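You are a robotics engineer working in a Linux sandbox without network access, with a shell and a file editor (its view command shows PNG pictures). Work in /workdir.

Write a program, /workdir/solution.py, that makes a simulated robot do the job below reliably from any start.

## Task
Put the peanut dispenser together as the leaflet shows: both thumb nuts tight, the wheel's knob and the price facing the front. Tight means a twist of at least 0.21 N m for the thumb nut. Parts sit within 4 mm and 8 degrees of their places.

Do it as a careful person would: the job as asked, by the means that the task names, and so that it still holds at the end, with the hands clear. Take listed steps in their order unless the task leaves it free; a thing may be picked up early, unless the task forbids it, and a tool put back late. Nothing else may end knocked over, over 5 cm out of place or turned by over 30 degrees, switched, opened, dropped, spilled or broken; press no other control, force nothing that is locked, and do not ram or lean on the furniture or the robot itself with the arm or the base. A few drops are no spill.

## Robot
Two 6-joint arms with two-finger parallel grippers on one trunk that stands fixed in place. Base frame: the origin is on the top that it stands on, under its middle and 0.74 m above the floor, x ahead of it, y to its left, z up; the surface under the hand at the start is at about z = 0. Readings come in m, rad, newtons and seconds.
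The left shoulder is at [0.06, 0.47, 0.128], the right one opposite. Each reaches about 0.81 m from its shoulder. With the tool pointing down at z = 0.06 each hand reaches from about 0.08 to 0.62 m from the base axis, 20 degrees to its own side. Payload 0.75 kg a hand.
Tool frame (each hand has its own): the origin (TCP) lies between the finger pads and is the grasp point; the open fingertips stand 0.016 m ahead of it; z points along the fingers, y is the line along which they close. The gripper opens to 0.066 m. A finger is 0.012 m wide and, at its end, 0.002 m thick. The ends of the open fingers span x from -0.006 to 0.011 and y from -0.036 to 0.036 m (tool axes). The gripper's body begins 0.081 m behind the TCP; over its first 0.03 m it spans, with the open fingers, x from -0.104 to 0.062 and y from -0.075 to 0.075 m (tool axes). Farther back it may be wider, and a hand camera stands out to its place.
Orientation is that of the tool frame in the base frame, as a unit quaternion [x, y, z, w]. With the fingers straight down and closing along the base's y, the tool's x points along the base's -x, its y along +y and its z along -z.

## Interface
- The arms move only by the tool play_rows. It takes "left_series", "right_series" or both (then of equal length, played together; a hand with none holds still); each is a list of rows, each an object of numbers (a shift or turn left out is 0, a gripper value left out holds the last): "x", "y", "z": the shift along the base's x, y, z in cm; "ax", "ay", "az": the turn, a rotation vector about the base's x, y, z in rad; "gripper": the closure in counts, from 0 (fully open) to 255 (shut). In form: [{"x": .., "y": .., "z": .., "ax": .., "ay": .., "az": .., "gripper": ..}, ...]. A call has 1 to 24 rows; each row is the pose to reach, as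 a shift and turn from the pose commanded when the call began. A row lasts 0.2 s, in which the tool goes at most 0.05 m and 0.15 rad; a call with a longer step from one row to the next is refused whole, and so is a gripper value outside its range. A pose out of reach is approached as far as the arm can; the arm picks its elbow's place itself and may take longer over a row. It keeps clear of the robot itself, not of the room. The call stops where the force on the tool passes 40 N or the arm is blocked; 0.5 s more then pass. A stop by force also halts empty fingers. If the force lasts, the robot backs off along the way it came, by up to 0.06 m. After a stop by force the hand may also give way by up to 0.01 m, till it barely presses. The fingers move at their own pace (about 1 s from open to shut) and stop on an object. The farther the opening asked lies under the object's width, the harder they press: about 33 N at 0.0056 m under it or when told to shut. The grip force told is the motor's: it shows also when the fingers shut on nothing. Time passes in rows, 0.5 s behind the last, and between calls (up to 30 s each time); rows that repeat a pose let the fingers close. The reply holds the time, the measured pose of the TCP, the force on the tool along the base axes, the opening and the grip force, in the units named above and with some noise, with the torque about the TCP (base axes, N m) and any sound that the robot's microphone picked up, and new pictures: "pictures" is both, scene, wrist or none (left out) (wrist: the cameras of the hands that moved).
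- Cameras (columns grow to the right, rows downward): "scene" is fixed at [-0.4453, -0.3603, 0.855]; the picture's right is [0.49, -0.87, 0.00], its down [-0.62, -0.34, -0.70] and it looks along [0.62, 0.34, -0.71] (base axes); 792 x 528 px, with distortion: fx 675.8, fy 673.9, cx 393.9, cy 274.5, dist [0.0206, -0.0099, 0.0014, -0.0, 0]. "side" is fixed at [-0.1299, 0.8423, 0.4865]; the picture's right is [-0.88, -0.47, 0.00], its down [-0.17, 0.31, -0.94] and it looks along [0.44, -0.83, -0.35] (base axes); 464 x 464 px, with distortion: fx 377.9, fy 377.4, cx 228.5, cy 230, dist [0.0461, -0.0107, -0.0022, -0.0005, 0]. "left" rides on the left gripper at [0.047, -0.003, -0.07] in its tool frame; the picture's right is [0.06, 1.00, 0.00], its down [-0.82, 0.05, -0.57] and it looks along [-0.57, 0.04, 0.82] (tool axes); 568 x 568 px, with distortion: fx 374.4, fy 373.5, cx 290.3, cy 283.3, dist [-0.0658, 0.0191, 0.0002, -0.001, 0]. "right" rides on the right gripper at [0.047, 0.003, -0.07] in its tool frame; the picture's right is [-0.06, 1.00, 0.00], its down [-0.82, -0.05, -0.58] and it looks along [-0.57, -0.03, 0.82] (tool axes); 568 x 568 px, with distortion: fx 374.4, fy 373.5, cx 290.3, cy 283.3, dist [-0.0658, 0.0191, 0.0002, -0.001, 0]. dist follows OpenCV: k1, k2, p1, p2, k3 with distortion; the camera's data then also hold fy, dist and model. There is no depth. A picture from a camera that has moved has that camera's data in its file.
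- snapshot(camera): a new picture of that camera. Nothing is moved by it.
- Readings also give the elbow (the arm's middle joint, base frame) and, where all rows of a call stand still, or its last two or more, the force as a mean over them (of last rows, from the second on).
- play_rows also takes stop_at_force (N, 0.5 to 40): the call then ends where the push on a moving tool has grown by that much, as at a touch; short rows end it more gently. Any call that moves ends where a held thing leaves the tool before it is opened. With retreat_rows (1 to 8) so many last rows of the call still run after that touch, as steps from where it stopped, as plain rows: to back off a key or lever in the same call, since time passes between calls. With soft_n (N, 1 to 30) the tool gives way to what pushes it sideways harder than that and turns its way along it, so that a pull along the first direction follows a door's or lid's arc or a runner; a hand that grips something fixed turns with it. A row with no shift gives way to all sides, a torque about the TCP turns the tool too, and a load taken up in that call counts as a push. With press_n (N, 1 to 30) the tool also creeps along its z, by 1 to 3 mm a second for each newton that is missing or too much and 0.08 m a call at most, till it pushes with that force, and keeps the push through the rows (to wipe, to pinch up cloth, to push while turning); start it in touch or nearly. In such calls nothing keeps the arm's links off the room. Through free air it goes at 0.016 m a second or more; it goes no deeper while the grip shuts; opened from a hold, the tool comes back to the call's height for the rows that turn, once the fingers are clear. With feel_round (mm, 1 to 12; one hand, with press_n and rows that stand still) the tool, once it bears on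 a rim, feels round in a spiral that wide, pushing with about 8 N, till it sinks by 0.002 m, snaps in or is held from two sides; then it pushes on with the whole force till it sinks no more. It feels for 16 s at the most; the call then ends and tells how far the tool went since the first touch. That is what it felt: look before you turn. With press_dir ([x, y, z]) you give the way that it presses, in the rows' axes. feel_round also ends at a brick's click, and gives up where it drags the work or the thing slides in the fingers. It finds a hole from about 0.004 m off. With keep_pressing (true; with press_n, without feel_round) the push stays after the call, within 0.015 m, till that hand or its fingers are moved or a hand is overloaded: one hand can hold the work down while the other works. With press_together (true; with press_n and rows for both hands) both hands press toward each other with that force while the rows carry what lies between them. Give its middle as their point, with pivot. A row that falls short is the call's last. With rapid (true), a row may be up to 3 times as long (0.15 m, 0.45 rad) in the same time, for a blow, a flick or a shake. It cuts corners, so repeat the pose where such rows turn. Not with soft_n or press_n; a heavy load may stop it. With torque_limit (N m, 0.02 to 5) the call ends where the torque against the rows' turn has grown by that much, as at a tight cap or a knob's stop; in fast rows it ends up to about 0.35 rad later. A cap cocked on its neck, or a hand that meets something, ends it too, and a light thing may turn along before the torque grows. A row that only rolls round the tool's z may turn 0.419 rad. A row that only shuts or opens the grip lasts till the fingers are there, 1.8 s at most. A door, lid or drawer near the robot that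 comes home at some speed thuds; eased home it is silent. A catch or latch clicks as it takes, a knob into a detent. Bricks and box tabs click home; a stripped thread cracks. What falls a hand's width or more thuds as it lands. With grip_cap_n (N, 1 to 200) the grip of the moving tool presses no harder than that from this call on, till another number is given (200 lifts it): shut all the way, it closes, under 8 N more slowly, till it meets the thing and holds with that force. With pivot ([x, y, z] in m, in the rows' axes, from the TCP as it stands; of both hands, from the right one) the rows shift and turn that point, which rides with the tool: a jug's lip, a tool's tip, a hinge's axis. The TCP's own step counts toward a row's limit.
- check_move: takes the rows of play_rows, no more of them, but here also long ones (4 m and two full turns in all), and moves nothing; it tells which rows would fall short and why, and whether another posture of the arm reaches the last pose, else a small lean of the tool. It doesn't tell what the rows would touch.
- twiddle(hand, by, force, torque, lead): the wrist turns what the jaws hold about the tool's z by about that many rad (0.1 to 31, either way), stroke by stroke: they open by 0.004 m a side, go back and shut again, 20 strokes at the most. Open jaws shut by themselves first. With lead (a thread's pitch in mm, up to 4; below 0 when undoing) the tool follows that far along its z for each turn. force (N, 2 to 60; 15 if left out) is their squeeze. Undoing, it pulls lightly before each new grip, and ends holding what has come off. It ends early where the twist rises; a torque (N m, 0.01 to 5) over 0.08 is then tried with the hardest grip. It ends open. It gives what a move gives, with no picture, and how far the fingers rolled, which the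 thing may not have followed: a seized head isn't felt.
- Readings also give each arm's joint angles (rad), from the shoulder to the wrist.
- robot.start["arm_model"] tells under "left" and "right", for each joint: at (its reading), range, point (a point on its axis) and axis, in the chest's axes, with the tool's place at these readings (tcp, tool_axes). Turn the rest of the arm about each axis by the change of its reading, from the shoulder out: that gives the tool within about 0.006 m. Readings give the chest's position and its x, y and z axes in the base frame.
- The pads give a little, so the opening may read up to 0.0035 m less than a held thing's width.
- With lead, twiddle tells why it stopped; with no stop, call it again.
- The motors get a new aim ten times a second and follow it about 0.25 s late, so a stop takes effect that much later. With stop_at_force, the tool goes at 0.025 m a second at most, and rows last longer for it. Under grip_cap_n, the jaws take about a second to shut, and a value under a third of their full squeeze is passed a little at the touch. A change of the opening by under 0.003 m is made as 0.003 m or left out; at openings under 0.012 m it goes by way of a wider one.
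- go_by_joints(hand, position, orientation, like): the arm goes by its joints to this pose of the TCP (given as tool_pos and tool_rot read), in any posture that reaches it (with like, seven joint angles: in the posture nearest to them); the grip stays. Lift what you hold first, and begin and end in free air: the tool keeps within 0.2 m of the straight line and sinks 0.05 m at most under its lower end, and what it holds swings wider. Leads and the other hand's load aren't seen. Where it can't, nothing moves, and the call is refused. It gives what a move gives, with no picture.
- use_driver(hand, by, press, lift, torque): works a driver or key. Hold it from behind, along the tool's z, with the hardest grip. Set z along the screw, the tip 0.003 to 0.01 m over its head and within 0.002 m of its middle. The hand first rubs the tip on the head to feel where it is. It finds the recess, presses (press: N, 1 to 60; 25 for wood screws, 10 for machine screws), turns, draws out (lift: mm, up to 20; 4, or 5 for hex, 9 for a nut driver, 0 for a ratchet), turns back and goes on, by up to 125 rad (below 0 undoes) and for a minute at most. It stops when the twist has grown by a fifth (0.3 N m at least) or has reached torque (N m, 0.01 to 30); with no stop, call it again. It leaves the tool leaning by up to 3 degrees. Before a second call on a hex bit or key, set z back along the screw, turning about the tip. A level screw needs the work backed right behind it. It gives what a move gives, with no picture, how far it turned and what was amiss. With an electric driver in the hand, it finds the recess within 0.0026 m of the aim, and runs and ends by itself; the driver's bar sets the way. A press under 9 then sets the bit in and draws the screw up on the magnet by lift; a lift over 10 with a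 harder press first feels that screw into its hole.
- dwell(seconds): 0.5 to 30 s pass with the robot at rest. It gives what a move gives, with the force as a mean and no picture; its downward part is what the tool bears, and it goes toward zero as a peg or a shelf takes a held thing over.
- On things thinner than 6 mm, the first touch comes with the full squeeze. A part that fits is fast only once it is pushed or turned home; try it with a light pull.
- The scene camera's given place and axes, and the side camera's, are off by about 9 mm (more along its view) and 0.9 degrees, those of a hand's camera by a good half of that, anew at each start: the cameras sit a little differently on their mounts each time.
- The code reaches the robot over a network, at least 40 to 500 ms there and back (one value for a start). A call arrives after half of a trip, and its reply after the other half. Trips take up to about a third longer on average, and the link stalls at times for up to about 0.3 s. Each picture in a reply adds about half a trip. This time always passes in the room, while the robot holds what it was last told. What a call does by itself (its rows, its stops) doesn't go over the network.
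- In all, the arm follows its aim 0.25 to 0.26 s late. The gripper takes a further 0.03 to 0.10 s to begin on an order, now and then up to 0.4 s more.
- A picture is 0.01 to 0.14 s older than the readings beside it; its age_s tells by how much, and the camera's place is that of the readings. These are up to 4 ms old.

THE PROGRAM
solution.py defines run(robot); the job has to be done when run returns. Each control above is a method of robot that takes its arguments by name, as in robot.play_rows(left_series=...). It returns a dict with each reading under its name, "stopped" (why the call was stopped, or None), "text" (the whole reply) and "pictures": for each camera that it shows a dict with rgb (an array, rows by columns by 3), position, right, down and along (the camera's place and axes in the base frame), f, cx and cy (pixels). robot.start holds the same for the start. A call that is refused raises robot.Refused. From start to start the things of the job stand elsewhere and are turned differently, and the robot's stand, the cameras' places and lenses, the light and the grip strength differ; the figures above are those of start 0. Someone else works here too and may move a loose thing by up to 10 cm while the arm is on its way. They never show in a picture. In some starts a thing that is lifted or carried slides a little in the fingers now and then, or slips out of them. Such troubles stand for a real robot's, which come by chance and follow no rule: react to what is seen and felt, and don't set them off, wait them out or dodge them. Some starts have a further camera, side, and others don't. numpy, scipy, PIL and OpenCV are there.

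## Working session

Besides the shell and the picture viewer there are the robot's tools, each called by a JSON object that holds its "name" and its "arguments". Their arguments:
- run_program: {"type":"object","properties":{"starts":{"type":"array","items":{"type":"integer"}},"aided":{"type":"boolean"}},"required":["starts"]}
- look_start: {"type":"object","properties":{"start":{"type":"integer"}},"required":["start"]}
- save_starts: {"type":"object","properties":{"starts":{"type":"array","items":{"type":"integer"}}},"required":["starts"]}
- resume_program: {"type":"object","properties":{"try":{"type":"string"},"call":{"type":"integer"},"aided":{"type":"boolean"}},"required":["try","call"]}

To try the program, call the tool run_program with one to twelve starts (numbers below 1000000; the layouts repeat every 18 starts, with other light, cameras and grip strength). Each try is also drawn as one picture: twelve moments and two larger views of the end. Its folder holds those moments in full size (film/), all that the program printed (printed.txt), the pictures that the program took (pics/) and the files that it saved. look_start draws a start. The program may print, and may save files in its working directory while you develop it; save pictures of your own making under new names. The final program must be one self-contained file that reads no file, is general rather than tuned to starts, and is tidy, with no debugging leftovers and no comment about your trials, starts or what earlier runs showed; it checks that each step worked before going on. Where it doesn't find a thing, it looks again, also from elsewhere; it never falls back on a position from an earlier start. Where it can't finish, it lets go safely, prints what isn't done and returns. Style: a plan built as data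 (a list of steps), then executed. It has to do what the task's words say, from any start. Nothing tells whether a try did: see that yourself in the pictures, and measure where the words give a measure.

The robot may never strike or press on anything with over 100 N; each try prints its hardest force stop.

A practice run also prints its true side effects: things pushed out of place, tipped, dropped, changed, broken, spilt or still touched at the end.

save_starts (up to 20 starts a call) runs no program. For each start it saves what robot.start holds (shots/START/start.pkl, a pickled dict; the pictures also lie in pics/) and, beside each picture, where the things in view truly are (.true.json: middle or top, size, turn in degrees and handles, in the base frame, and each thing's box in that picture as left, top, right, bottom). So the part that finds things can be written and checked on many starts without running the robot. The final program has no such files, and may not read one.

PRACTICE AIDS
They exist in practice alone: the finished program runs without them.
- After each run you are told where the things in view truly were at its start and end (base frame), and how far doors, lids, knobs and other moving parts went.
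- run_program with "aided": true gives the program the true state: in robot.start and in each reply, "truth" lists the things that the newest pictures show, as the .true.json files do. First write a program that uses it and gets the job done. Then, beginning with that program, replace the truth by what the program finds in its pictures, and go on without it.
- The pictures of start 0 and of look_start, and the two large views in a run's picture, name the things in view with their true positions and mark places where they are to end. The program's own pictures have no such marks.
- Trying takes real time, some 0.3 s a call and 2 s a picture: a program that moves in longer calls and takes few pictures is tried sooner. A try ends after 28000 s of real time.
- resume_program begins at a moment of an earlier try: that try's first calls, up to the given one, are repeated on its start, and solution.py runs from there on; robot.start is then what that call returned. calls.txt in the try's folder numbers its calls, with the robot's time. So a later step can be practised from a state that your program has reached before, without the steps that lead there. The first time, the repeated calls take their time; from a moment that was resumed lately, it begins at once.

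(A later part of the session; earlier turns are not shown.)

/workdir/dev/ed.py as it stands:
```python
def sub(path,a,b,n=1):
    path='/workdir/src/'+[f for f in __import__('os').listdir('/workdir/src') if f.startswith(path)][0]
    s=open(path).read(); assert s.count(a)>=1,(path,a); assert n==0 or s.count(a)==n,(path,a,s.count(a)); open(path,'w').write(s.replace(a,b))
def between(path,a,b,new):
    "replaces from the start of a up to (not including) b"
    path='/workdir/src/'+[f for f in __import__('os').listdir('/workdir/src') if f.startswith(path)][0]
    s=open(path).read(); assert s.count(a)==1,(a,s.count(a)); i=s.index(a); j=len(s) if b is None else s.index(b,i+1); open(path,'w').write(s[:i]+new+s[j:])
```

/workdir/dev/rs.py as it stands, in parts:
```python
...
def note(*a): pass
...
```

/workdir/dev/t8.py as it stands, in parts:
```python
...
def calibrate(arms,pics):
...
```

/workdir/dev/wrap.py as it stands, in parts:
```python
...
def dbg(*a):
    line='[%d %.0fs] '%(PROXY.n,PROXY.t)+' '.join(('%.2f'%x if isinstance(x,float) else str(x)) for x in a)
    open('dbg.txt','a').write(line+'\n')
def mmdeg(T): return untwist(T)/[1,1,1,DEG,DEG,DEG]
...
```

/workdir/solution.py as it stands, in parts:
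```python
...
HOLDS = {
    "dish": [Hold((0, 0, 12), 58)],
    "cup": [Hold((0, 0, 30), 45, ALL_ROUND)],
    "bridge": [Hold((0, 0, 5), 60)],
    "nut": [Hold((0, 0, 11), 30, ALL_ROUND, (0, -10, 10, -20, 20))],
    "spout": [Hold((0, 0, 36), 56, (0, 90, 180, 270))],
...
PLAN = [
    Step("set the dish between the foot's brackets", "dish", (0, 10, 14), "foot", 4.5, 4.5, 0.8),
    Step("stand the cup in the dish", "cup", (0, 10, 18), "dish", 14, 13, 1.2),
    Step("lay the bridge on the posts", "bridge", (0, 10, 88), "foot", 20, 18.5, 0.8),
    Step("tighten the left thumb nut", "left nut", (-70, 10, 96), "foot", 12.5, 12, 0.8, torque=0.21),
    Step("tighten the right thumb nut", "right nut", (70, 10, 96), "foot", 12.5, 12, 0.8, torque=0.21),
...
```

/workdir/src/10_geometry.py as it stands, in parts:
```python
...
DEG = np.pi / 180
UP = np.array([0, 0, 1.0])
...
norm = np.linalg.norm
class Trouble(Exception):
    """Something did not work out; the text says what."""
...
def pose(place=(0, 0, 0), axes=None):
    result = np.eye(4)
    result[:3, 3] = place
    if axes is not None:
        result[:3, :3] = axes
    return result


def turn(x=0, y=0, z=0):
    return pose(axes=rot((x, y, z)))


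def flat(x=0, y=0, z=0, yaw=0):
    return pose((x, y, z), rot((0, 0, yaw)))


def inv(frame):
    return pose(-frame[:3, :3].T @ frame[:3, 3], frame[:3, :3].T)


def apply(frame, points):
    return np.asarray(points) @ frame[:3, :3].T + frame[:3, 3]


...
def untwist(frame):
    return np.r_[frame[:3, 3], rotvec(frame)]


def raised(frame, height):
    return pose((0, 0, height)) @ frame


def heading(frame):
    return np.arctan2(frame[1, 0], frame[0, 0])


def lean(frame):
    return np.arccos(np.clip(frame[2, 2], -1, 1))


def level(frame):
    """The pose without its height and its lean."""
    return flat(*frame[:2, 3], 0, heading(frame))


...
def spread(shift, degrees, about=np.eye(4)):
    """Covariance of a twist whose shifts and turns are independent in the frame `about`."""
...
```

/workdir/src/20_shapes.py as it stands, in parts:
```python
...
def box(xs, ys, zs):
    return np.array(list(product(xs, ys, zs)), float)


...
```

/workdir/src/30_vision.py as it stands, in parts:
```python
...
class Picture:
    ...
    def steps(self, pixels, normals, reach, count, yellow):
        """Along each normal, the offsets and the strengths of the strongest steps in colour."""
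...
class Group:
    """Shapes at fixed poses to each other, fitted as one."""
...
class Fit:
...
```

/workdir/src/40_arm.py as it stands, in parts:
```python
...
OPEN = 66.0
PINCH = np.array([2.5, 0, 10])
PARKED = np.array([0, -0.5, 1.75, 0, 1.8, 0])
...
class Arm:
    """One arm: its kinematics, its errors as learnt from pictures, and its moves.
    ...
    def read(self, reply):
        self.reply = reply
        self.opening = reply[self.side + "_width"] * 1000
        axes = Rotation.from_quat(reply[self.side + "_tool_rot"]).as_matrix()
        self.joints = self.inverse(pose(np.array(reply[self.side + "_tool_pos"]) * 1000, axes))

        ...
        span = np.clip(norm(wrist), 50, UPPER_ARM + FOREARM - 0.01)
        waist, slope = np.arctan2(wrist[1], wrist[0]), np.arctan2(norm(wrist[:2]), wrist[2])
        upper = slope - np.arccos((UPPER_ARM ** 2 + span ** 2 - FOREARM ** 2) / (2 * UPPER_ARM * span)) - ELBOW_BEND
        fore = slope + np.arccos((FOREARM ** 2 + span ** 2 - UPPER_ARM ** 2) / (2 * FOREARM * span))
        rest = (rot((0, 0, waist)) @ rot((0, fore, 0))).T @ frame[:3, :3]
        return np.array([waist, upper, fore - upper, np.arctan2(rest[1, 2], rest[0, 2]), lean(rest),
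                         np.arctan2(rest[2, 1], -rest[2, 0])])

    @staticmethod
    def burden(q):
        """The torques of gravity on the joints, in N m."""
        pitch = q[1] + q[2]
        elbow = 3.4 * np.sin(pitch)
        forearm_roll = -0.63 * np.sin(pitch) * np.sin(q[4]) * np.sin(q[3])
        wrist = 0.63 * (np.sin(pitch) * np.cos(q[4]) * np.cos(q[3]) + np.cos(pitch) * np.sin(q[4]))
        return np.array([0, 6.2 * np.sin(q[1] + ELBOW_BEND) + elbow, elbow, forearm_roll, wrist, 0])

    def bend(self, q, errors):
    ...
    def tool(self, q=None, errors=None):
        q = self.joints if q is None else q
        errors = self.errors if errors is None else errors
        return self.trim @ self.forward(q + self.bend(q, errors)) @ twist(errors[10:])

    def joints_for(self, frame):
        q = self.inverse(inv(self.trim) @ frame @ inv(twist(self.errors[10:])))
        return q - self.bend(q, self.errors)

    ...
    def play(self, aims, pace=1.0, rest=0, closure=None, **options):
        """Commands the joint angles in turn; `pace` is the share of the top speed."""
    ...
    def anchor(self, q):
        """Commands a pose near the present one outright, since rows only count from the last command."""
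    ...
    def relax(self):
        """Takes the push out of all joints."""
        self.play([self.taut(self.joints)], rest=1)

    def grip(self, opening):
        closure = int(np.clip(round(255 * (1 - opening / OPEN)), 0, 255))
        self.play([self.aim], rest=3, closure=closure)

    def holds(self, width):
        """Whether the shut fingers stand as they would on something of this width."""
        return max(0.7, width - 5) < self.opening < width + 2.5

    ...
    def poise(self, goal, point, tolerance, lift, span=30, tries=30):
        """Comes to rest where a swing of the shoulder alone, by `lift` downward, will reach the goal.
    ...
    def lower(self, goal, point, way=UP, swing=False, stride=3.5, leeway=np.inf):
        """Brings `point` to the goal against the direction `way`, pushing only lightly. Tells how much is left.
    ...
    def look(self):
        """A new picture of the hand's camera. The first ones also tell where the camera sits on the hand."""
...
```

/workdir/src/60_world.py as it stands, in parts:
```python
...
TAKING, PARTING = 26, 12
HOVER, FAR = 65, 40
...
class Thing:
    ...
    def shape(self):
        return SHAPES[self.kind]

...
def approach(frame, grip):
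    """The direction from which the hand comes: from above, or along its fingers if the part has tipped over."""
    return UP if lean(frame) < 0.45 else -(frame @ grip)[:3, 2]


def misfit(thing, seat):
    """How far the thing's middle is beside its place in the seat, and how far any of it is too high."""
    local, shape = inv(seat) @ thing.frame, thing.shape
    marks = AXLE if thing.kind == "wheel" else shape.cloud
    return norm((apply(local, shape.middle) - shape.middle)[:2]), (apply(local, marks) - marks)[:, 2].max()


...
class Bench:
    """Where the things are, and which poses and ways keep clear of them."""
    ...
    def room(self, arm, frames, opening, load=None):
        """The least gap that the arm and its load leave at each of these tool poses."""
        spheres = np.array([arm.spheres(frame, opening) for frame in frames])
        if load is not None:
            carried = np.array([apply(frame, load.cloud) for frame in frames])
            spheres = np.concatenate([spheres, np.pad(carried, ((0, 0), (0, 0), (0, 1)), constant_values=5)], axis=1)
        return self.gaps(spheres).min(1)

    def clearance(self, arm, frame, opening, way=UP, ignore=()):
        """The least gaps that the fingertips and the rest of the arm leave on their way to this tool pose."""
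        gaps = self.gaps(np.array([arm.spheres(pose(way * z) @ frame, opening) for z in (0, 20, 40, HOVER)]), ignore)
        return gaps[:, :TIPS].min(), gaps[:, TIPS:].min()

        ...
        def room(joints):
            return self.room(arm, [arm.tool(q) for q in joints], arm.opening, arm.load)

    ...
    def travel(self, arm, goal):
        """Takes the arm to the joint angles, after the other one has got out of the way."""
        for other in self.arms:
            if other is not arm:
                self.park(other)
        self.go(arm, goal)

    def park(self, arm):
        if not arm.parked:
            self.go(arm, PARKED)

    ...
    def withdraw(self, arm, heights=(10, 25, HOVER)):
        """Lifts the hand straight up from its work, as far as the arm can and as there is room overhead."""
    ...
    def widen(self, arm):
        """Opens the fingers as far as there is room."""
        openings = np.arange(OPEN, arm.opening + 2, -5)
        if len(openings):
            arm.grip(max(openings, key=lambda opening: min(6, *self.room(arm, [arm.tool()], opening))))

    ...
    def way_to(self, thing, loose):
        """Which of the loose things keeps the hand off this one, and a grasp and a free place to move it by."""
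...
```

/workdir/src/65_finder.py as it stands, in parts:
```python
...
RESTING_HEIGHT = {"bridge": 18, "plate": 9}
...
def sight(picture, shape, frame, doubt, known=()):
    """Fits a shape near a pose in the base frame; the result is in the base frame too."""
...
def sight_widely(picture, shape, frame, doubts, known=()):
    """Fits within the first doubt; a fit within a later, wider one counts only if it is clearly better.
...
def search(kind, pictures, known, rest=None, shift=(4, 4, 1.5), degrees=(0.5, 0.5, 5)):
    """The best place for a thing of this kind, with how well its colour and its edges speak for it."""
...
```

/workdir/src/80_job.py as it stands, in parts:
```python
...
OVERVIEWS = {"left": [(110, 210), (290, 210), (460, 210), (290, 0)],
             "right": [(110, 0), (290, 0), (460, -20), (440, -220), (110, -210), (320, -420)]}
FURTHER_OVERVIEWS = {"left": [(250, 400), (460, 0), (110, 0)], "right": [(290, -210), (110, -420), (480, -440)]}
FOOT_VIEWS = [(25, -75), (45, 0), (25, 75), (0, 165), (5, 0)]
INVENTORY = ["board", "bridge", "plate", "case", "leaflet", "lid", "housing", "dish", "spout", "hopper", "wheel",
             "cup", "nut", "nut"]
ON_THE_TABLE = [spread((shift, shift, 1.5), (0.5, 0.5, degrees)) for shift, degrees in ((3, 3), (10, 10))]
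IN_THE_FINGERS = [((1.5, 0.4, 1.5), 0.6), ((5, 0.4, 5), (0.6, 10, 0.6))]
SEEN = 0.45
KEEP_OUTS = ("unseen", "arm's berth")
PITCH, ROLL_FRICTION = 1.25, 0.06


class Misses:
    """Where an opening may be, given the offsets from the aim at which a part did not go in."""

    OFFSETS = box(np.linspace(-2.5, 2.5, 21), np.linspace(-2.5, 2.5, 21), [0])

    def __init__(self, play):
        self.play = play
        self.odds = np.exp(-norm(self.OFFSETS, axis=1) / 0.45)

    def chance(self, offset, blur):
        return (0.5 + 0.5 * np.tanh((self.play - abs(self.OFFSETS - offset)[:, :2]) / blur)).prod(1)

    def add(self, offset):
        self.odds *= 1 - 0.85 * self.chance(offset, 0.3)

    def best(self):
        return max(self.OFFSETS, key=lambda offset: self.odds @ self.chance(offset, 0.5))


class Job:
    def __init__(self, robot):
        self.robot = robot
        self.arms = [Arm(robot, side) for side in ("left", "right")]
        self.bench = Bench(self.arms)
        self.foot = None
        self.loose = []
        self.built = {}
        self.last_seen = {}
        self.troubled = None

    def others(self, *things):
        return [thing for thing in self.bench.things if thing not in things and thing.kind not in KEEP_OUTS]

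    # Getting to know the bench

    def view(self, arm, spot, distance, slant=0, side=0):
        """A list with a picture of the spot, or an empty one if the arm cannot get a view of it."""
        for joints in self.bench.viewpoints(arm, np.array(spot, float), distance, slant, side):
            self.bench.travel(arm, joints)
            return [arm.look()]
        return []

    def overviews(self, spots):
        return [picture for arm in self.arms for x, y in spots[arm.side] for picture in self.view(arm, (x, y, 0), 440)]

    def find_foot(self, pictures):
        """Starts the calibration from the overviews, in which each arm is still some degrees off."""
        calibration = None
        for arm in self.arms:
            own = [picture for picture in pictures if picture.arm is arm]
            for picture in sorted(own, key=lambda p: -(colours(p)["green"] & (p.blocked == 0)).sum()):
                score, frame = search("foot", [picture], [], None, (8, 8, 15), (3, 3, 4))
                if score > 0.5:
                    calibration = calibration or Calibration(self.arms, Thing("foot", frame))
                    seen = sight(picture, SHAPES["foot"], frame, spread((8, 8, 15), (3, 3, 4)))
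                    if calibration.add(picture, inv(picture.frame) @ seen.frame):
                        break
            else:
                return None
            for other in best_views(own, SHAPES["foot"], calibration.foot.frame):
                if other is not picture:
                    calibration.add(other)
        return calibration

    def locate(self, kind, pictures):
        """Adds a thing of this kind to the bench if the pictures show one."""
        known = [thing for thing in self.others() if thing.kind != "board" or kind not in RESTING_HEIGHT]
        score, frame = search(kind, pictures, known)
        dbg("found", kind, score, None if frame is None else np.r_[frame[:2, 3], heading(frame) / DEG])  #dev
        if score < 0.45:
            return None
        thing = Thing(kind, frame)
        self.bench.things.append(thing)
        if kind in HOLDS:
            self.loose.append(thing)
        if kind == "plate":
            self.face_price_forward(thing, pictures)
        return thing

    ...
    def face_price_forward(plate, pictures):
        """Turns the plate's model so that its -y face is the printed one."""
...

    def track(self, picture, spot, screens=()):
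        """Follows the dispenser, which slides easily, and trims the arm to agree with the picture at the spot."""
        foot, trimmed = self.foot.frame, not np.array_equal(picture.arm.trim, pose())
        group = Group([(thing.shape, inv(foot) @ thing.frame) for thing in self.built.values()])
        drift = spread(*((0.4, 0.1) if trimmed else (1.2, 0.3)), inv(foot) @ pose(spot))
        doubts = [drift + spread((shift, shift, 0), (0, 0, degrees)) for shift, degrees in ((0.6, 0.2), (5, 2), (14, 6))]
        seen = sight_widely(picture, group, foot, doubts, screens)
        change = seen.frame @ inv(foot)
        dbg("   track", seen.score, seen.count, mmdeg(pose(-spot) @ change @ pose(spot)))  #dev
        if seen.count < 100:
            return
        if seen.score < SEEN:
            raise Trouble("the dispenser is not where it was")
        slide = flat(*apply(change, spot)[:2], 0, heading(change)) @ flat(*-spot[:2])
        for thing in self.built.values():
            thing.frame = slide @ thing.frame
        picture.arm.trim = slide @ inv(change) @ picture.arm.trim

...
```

```bash
cd /workdir; grep -h "found" runs/018_*/dbg.txt | awk '$4!="" {k=$4; v=$5+0; if(!(k in mn)||v<mn[k])mn[k]=v; s[k]+=v; n[k]++} END{for(k in n) printf "%s min %.2f mean %.2f n %d; ",k,mn[k],s[k]/n[k],n[k]}'; echo; python - <<'E'
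exec(open('dev/ed.py').read())
between('80','ON_THE_TABLE =','class Misses','''IN_THE_FINGERS = [((1.5, 0.4, 1.5), 0.6), ((5, 0.4, 5), (0.6, 10, 0.6))]
SEEN, FOUND = 0.32, 0.45
KEEP_OUTS = ("unseen", "arm's berth")
PITCH, ROLL_FRICTION = 1.25, 0.06
PATIENCE = 6


''')
between('80','class Misses','class Job','''class Gate:
    """An opening on a part's way down: where it may be, given the offsets from the aim at which the part stuck."""

    OFFSETS = box(np.linspace(-2.5, 2.5, 21), np.linspace(-2.5, 2.5, 21), [0])

    def __init__(self, height, play):
        self.height, self.play = height, play
        self.odds = np.exp(-norm(self.OFFSETS, axis=1) / 0.45)

    def chance(self, offset, blur):
        return (0.5 + 0.5 * np.tanh((self.play - abs(self.OFFSETS - offset)[:, :2]) / blur)).prod(1)

    def missed(self, offset):
        self.odds *= 1 - 0.85 * self.chance(offset, 0.3)

    def best_offset(self):
        return max(self.OFFSETS, key=lambda offset: self.odds @ self.chance(offset, 0.5))


''')
between('80','class Job','    def others','''class Job:
    """The assembly. Parts are `loose`, in a hand, or `built` in; a step is `done` once its check has passed."""

    def __init__(self, robot):
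        self.arms = [Arm(robot, side) for side in ("left", "right")]
        self.bench = Bench(self.arms)
        self.foot = None
        self.loose, self.built, self.done = [], {}, set()
        self.last_seen = {}

    @property
    def pending(self):
        return [step for step in PLAN if step.name not in self.done]

''')
sub('80','''            self.bench.travel(arm, joints)
            return [arm.look()]''','''            self.bench.travel(arm, joints)
            arm.grip(OPEN)
            return [arm.look()]''')
between('80','    def locate(','    @staticmethod\n    def face_price','''    def calibrate(self):
        """Finds the foot and calibrates both arms on it. Gives the overviews, or nothing if the foot was lost."""
        pictures, calibration = [], None
        for spots in (OVERVIEWS, FURTHER_OVERVIEWS):
            if calibration is None:
                pictures += self.overviews(spots)
                calibration = self.find_foot(pictures)
        if calibration is None:
            return []
        self.foot = self.built["foot"] = calibration.foot
        score, frame = search("leaflet", pictures, self.others())
        nearby = [self.foot] + [Thing("leaflet", frame)] * (score > FOUND)
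        self.bench.things += nearby
        with self.bench.wary(LOW if score > FOUND else HIGH):
            seen = [calibration.add(picture) for arm in self.arms[::-1] for slant, side in FOOT_VIEWS
                    for picture in self.view(arm, self.foot.frame[:3, 3] + 20 * UP, 250, slant, side)]
        dbg("foot", self.foot.frame[:2, 3], heading(self.foot.frame) / DEG, sum(seen), "errors", calibration.state)  #dev
        self.bench.things = [thing for thing in self.bench.things if thing not in nearby]
        return pictures if sum(seen) >= 0.7 * len(seen) else []

    def spot(self, kind, pictures, rests):
        """The best score for a thing of this kind in any of these resting poses, and its pose."""
        known = [thing for thing in self.others() if thing.kind != "board" or kind not in RESTING_HEIGHT]
        score, frame = max((search(kind, pictures, known, rest) for rest in rests), key=lambda found: found[0])
        dbg("found", kind, score, None if frame is None else np.r_[frame[:3, 3], heading(frame) / DEG, lean(frame) / DEG])  #dev
        return score, frame

    def add(self, kind, frame, pictures):
        thing = Thing(kind, frame)
        self.bench.things.append(thing)
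        if kind in HOLDS:
            self.loose.append(thing)
        if kind == "plate":
            self.face_price_forward(thing, pictures)

    def survey(self):
        """Calibrates the arms and finds everything on the table."""
        for arm in self.arms:
            arm.play([np.r_[arm.joints[0], PARKED[1:]], PARKED], 0.8, closure=0)
            arm.anchor(PARKED)
        pictures = self.calibrate() or self.calibrate() or self.calibrate()
        if not pictures:
            raise Trouble("the dispenser's foot is not to be seen")
        self.bench.things.append(self.foot)
        missing = list(INVENTORY)
        for spots in (None, FURTHER_OVERVIEWS):
            if spots and missing:
                pictures += self.overviews(spots)
            for kind in list(missing):
                score, frame = self.spot(kind, pictures, rests(kind)[:1])
                if score > FOUND:
                    self.add(kind, frame, pictures)
                    missing.remove(kind)

''')
between('80','    def overviews(','    def find_foot','''    def overviews(self, spots, ceiling=HIGH):
        with self.bench.wary(ceiling):
            return [picture for arm in self.arms for x, y in spots[arm.side] for picture in self.view(arm, (x, y, 0), 440)]

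''')
between('80','    def track(',None,'''    def track(self, picture, spot, doubted=()):
        """Follows the dispenser, which slides easily, and trims the arm to agree with the picture at the spot.

        The `doubted` things only count as hiding what is behind them.
        """
        foot, trimmed = self.foot.frame, not np.array_equal(picture.arm.trim, pose())
        group = Group([(thing.shape, inv(foot) @ thing.frame) for thing in self.built.values() if thing not in doubted])
        drift = spread(*((0.4, 0.1) if trimmed else (1.2, 0.3)), inv(foot) @ pose(spot))
        doubts = [drift + spread((shift, shift, 0), (0, 0, degrees)) for shift, degrees in ((0.6, 0.2), (5, 2), (14, 6))]
        seen = sight_widely(picture, group, foot, doubts, [*doubted, *self.loose], enough=0.6)
        change = seen.frame @ inv(foot)
        dbg("   track", seen.score, seen.count, mmdeg(pose(-spot) @ change @ pose(spot)))  #dev
        if seen.count < 100:
            return
        if seen.score < SEEN:
            raise Astray("the dispenser is not where it was")
        slide = flat(*apply(change, spot)[:2], 0, heading(change)) @ flat(*-spot[:2])
        self.shift(slide)
        picture.arm.trim = slide @ inv(change) @ picture.arm.trim

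    def shift(self, slide):
        for thing in self.built.values():
            thing.frame = slide @ thing.frame

    def watch(self, arm, thing):
        """Brings a loose thing's pose up to date from where the hand is."""
        picture, upright = arm.look(), pose(axes=thing.frame[:3, :3].T)
        doubts = [spread((shift, shift, 1.5), (0.5, 0.5, shift), upright) for shift in (3, 10)]
        seen = sight_widely(picture, thing.shape, thing.frame, doubts, self.others(thing))
        note("take", picture, [(thing.kind, seen.frame)], seen.score, mmdeg(inv(thing.frame) @ seen.frame))  #dev
        if seen.score < SEEN:
            self.lose(thing)
            raise Trouble(f"the {thing.kind} is not where it was")
        thing.frame = seen.frame

    def watch_load(self, picture):
        """Brings the held part's pose in the fingers up to date. Tells whether it was seen."""
        arm, load = picture.arm, picture.arm.load
        doubts = [spread(*doubt, inv(load.frame) @ pose(PINCH)) for doubt in IN_THE_FINGERS]
        for swing in (0, -30, 30):
            guess = arm.tool() @ pose(PINCH) @ turn(y=swing * DEG) @ pose(-PINCH) @ arm.grasped
            seen = sight_widely(picture, load.shape, guess, doubts)
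            dbg("   in hand", seen.score, seen.count, mmdeg(pose(-PINCH) @ inv(arm.tool()) @ seen.frame @ inv(load.frame) @ pose(PINCH)))  #dev
            if seen.score > SEEN + abs(swing) / 400:
                load.frame = inv(arm.tool()) @ seen.frame
                slip = untwist(inv(arm.grasped) @ load.frame)
                if norm(slip[:3]) > 2 or norm(slip[3:]) > 1.5 * DEG:
                    arm.grasped = load.frame
                return True
        return False

    def lose(self, thing):
        for things in (self.bench.things, self.loose):
            if thing in things:
                things.remove(thing)
        self.last_seen[thing.kind] = thing.frame[:3, 3] * (1, 1, 0)

    def views_round(self, spot):
        arm = min(self.arms, key=lambda arm: norm(arm.shoulder - spot))
        with self.bench.wary(LOW):
            return [picture for side in (0, 90, -90) for picture in self.view(arm, spot * (1, 1, 0), 380, 5, side)]

    def seek(self, kind):
        """Looks for a part that has gone, first round its last place and then all over the table."""
        for arm in self.arms:
            self.bench.park(arm)
        spot = self.last_seen.get(kind, self.foot.frame[:3, 3])
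        pictures = self.views_round(spot)
        for spots, needed in ((None, FOUND + 0.1), (OVERVIEWS, FOUND + 0.05), (FURTHER_OVERVIEWS, FOUND)):
            pictures += self.overviews(spots, LOW) if spots else []
            score, frame = self.spot(kind, pictures, rests(kind))
            if score > FOUND - 0.1 and norm((frame[:3, 3] - spot)[:2]) > 130:
                spot = frame[:3, 3]
                pictures += self.views_round(spot)
                score, frame = self.spot(kind, pictures, rests(kind))
            if score > needed:
                return self.add(kind, frame, pictures)
        raise Trouble(f"the {kind} is not to be seen")

    def seek_dispenser(self):
        """Finds the dispenser again after it has been moved."""
        known = self.others(*self.built.values())
        score, frame = search("foot", self.overviews(OVERVIEWS), known)
        if score < FOUND:
            raise Astray("the dispenser is not to be seen")
        self.shift(frame @ inv(self.foot.frame))

    # Taking and leaving

    def fetch(self, step):
        """Takes the step's part so that it can go to its seat. Gives the arm, and its trim at the seat if known.

        If need be, a part that is in the way is moved first, or this one is put down once on its way.
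        """
        for legs_left in (3, 2, 1, 0):
            if not any(thing.kind == step.kind for thing in self.loose):
                self.seek(step.kind)
            options = [option for thing in self.loose if thing.kind == step.kind
                       for option in self.bench.moves(thing, step, self.seat(step), legs_left > 0)]
            cost, thing, pick, place, stopover = min(options, key=lambda option: option[0])
            if cost == np.inf:
                thing, pick, place, stopover = self.bench.way_to(thing, self.loose)
            dbg("FETCH", step.name, thing.kind, pick.arm.side, "tilt", pick.tilt, [float(round(o[0], 2)) for o in options], None if stopover is None else stopover[:2, 3])  #dev
            trim = self.rehearse(step, place) if step.blind and stopover is None else pose()
            self.take(thing, pick, place)
            if stopover is None:
                return pick.arm, trim
            self.set_down(pick.arm, stopover)
        raise Trouble(f"no arm can take the {step.kind} to its place")

    def rehearse(self, step, grasp):
        """Sights the seat with the empty hand, from the very pose in which it will bring the part."""
        self.bench.travel(grasp.arm, grasp.arm.joints_for(raised(self.seat(step) @ grasp.grip, step.depth + 8)))
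        self.watch_seat(grasp.arm.look(), step)
        return grasp.arm.trim

    def take(self, thing, grasp, wanted):
        """Picks the thing up. A symmetric one then counts as held in the `wanted` grasp, which looks the same."""
        def goal(back=0):
            return pose(way * back) @ thing.frame @ grasp.grip

        arm, way, opening = grasp.arm, approach(thing.frame, grasp.grip), grasp.hold.width + TAKING
        arm.grip(min(opening, arm.opening))
        self.bench.travel(arm, arm.joints_for(goal(HOVER)))
        arm.grip(opening)
        clear = min(HOVER, ((thing.cloud - apply(goal(), PINCH)) @ way).max() + 9)
        for _ in range(2):
            self.watch(arm, thing)
            if self.bench.clearance(arm, goal(), opening, way, [thing])[1] < 0:
                raise Trouble(f"the {thing.kind} lies too close to something for this grasp")
            arm.poise(goal(clear), PINCH, 0.8, 3, tries=8)
        if arm.lower(goal(4), PINCH, way, stride=6) > 3:
            raise Trouble(f"the fingers do not get round the {thing.kind}")
        arm.poise(goal(), PINCH, 0.6, 3, tries=6)
        arm.lower(goal(), PINCH, swing=True)
        offset = (inv(arm.tool()) @ goal())[:3, 3] * (1, 0, 1)
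        arm.grip(0)
        dbg("gripped", arm.opening, arm.reply[arm.side + "_grip_force"], offset)  #dev
        if not arm.holds(grasp.hold.width):
            raise Trouble(f"the fingers missed the {thing.kind}")
        self.lose(thing)
        arm.hold, arm.grasped = grasp.hold, pose(offset) @ inv(wanted.grip)
        arm.load = Thing(thing.kind, arm.grasped)
        self.bench.withdraw(arm, (12, 45))

    def release(self, arm):
        """Opens the fingers, draws the hand off and gives the part that it has left."""
        arm.relax()
        thing = carried(arm)
        arm.grip(arm.hold.width + PARTING)
        arm.load = None
        self.bench.things.append(thing)
        self.bench.withdraw(arm)
        self.bench.widen(arm)
        return thing

    def set_down(self, arm, frame):
        self.bench.travel(arm, arm.joints_for(raised(frame @ inv(arm.load.frame), 35)))
        self.watch_load(arm.look())
        goal, point = frame @ inv(arm.load.frame), arm.load.frame[:3, 3]
        arm.poise(raised(goal, 6), point, 2, 3, tries=4)
        arm.lower(raised(goal, -3), point)
        thing = self.release(arm)
        thing.frame = level(thing.frame)
        self.loose.append(thing)
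        self.watch(arm, thing)

    def clear_hands(self):
        """After a mishap: notes what has slipped out, lifts the hands clear and puts down what they still hold."""
        for arm in self.arms:
            if not arm.parked:
                arm.relax()
            if arm.load and not arm.holds(arm.hold.width):
                self.note_drop(carried(arm))
                arm.load = None
            if not arm.load:
                self.bench.widen(arm)
            if self.bench.room(arm, [arm.tool()], arm.opening, arm.load)[0] < 15:
                self.bench.withdraw(arm, (10, 25, 45))
            if arm.load:
                self.set_down(arm, self.bench.resting_place(arm))

    def note_drop(self, thing):
        """A part that slipped out over its seat may have fallen into it, which the next review will tell."""
        step = self.pending[0]
        if step.kind == thing.kind and norm((thing.frame - self.seat(step))[:2, 3]) < 25:
            thing.frame = raised(self.seat(step), step.perch)
            self.bench.things.append(thing)
            self.built[step.name] = thing
        else:
            self.lose(thing)

    # Putting in

    def watch_seat(self, picture, step, screens=()):
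        """Brings the dispenser's pose up to date, and that of the part which has the step's seat."""
        self.track(picture, self.seat(step)[:3, 3] + step.gates[-1][0] * UP, screens)
        host = self.built[step.host]
        if host is not self.foot:
            seen = sight(picture, host.shape, host.frame, spread((0.5, 0.5, 0.1), (0.05, 0.05, 0.4)),
                         self.others(host) + list(screens))
            dbg("   host", seen.score, seen.count, mmdeg(inv(host.frame) @ seen.frame))  #dev
            if seen.score > 0.55 and seen.count > 100:
                host.frame = host.frame @ level(inv(host.frame) @ seen.frame)
        note("aim", picture, [(t.kind, t.frame) for t in list(screens) + list(self.built.values())[::-1]])  #dev

    def aim(self, arm, step):
        """Looks at the held part and the dispenser. Gives the seat, and the part's origin in the tool frame."""
        picture = arm.look()
        if not self.watch_load(picture):
            raise Trouble(f"the {step.kind} is not to be seen in the fingers")
        self.watch_seat(picture, step, [carried(arm)])
        dbg("   at", mmdeg(inv(self.seat(step)) @ arm.tool() @ arm.load.frame))  #dev
        tips, rest = self.bench.clearance(arm, self.seat(step) @ inv(arm.load.frame), arm.opening)
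        if tips < -2 or rest < 0:
            raise Trouble(f"the {step.kind} has shifted too far in the fingers")
        return self.seat(step), arm.load.frame[:3, 3]

    def insert(self, step, arm, trim):
        """Lowers the held part through the step's gates. Where it lands on a rim, it is lifted and tried again."""
        def goal(height, offset=(0, 0, 0)):
            return seat @ pose(offset) @ flat(z=height) @ inv(arm.load.frame)

        seat, span = self.seat(step), max(20, arm.load.shape.high[0])
        gates = [Gate(*gate) for gate in step.gates]
        self.bench.travel(arm, arm.joints_for(goal(step.depth + 25)))
        arm.trim = trim
        seat, point = self.aim(arm, step)
        arm.poise(goal(step.depth + 2), point, 0.8, 4, span, tries=8)
        for _ in range(24):
            gate, offset = gates[0], gates[0].best_offset()
            seat, point = self.aim(arm, step)
            arm.poise(goal(gate.height, offset), point, min(0.8, gate.play / 2), 3, span, tries=14)
            left = arm.lower(goal(gate.height - 3.5, offset), point, swing=True, leeway=gate.play + 0.8)
            reached = apply(inv(seat) @ arm.tool(), point)
            dbg("ATTEMPT", step.name, offset[:2], reached, left, "q2", arm.joints[2])  #dev
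            if left < 1.5 and len(gates) > 1:
                gates.pop(0)
                arm.lower(goal(gates[0].height + 4), point)
                continue
            if left < 1.5:
                left = arm.lower(goal(-6 if step.blind else step.perch - 0.7, offset), point)
                if step.blind and left < 1:
                    raise Trouble(f"nothing bears the {step.kind} where its seat should be")
                seat, point = self.aim(arm, step)
                if misfit(carried(arm), seat)[1] < max(2, gate.height - 2.5):
                    return
            gate.missed(reached)
        raise Trouble(f"the {step.kind} does not go in")

    # Checking

    def sits_right(self, picture, step):
        """Whether the picture shows the step's part in its seat: True or False, or None if it cannot tell.

        A part that shows at all gets its pose brought up to date; one that does not is marked as gone.
        """
        thing, seat = self.built[step.name], self.seat(step)
        perch = np.clip((thing.frame - seat)[2, 3], 0, step.perch)
        doubts = [spread((1, 1, 1.5 + perch), 0.7), spread(3, 3), spread(6, 7)]
        seen = sight_widely(picture, thing.shape, raised(seat, perch), doubts, self.others(thing), enough=0.65)
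        aside, high = misfit(Thing(thing.kind, seen.frame), seat)
        note("placed", picture, [(thing.kind, seen.frame)], seen.score, seen.count, aside, high, mmdeg(inv(seat) @ seen.frame))  #dev
        return seen, aside < 3.6 and high < (step.depth - 1.5 if step.torque else 2.5)

    def inspect(self, steps, pictures):
        """Goes through the pictures till each step's part has shown in its seat, or bears one that has.

        A part that shows elsewhere counts as loose again, and one that does not show where it should as lost.
        """
        doubted, sightings = list(steps), {}
        for picture in pictures:
            self.track(picture, self.seat(steps[-1])[:3, 3], [self.built[step.name] for step in doubted])
            for step in list(doubted):
                seen, right = self.sight_in_seat(picture, step)
                if seen.count > 50 and seen.score > sightings.get(step, Fit(None, None)).score:
                    sightings[step] = seen
                if seen.count > 50 and seen.score > SEEN and right:
                    self.settle(step, seen.frame)
                    doubted.remove(step)
            for step in steps[::-1]:
                if step not in doubted:
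                    doubted = [other for other in doubted if other.name != step.host]
            if not doubted:
                return
        amiss = [step for step in doubted if step in sightings]
        for step in amiss:
            self.take_out(step, sightings[step])
        if amiss:
            raise Trouble("not in its seat: the " + ", the ".join(step.name for step in amiss))
''')
E
```

```text
dish min 0.79 mean 0.85 n 13; nut min 0.63 mean 0.78 n 26; wheel min 0.64 mean 0.67 n 12; hopper min 0.23 mean 0.43 n 27; board min 0.66 mean 0.68 n 12; lid min 0.59 mean 0.84 n 12; plate min 0.67 mean 0.80 n 12; leaflet min 0.51 mean 0.55 n 24; spout min 0.64 mean 0.71 n 18; cup min 0.67 mean 0.71 n 14; case min 0.65 mean 0.69 n 12; bridge min 0.42 mean 0.64 n 13; housing min 0.41 mean 0.61 n 20; 
```

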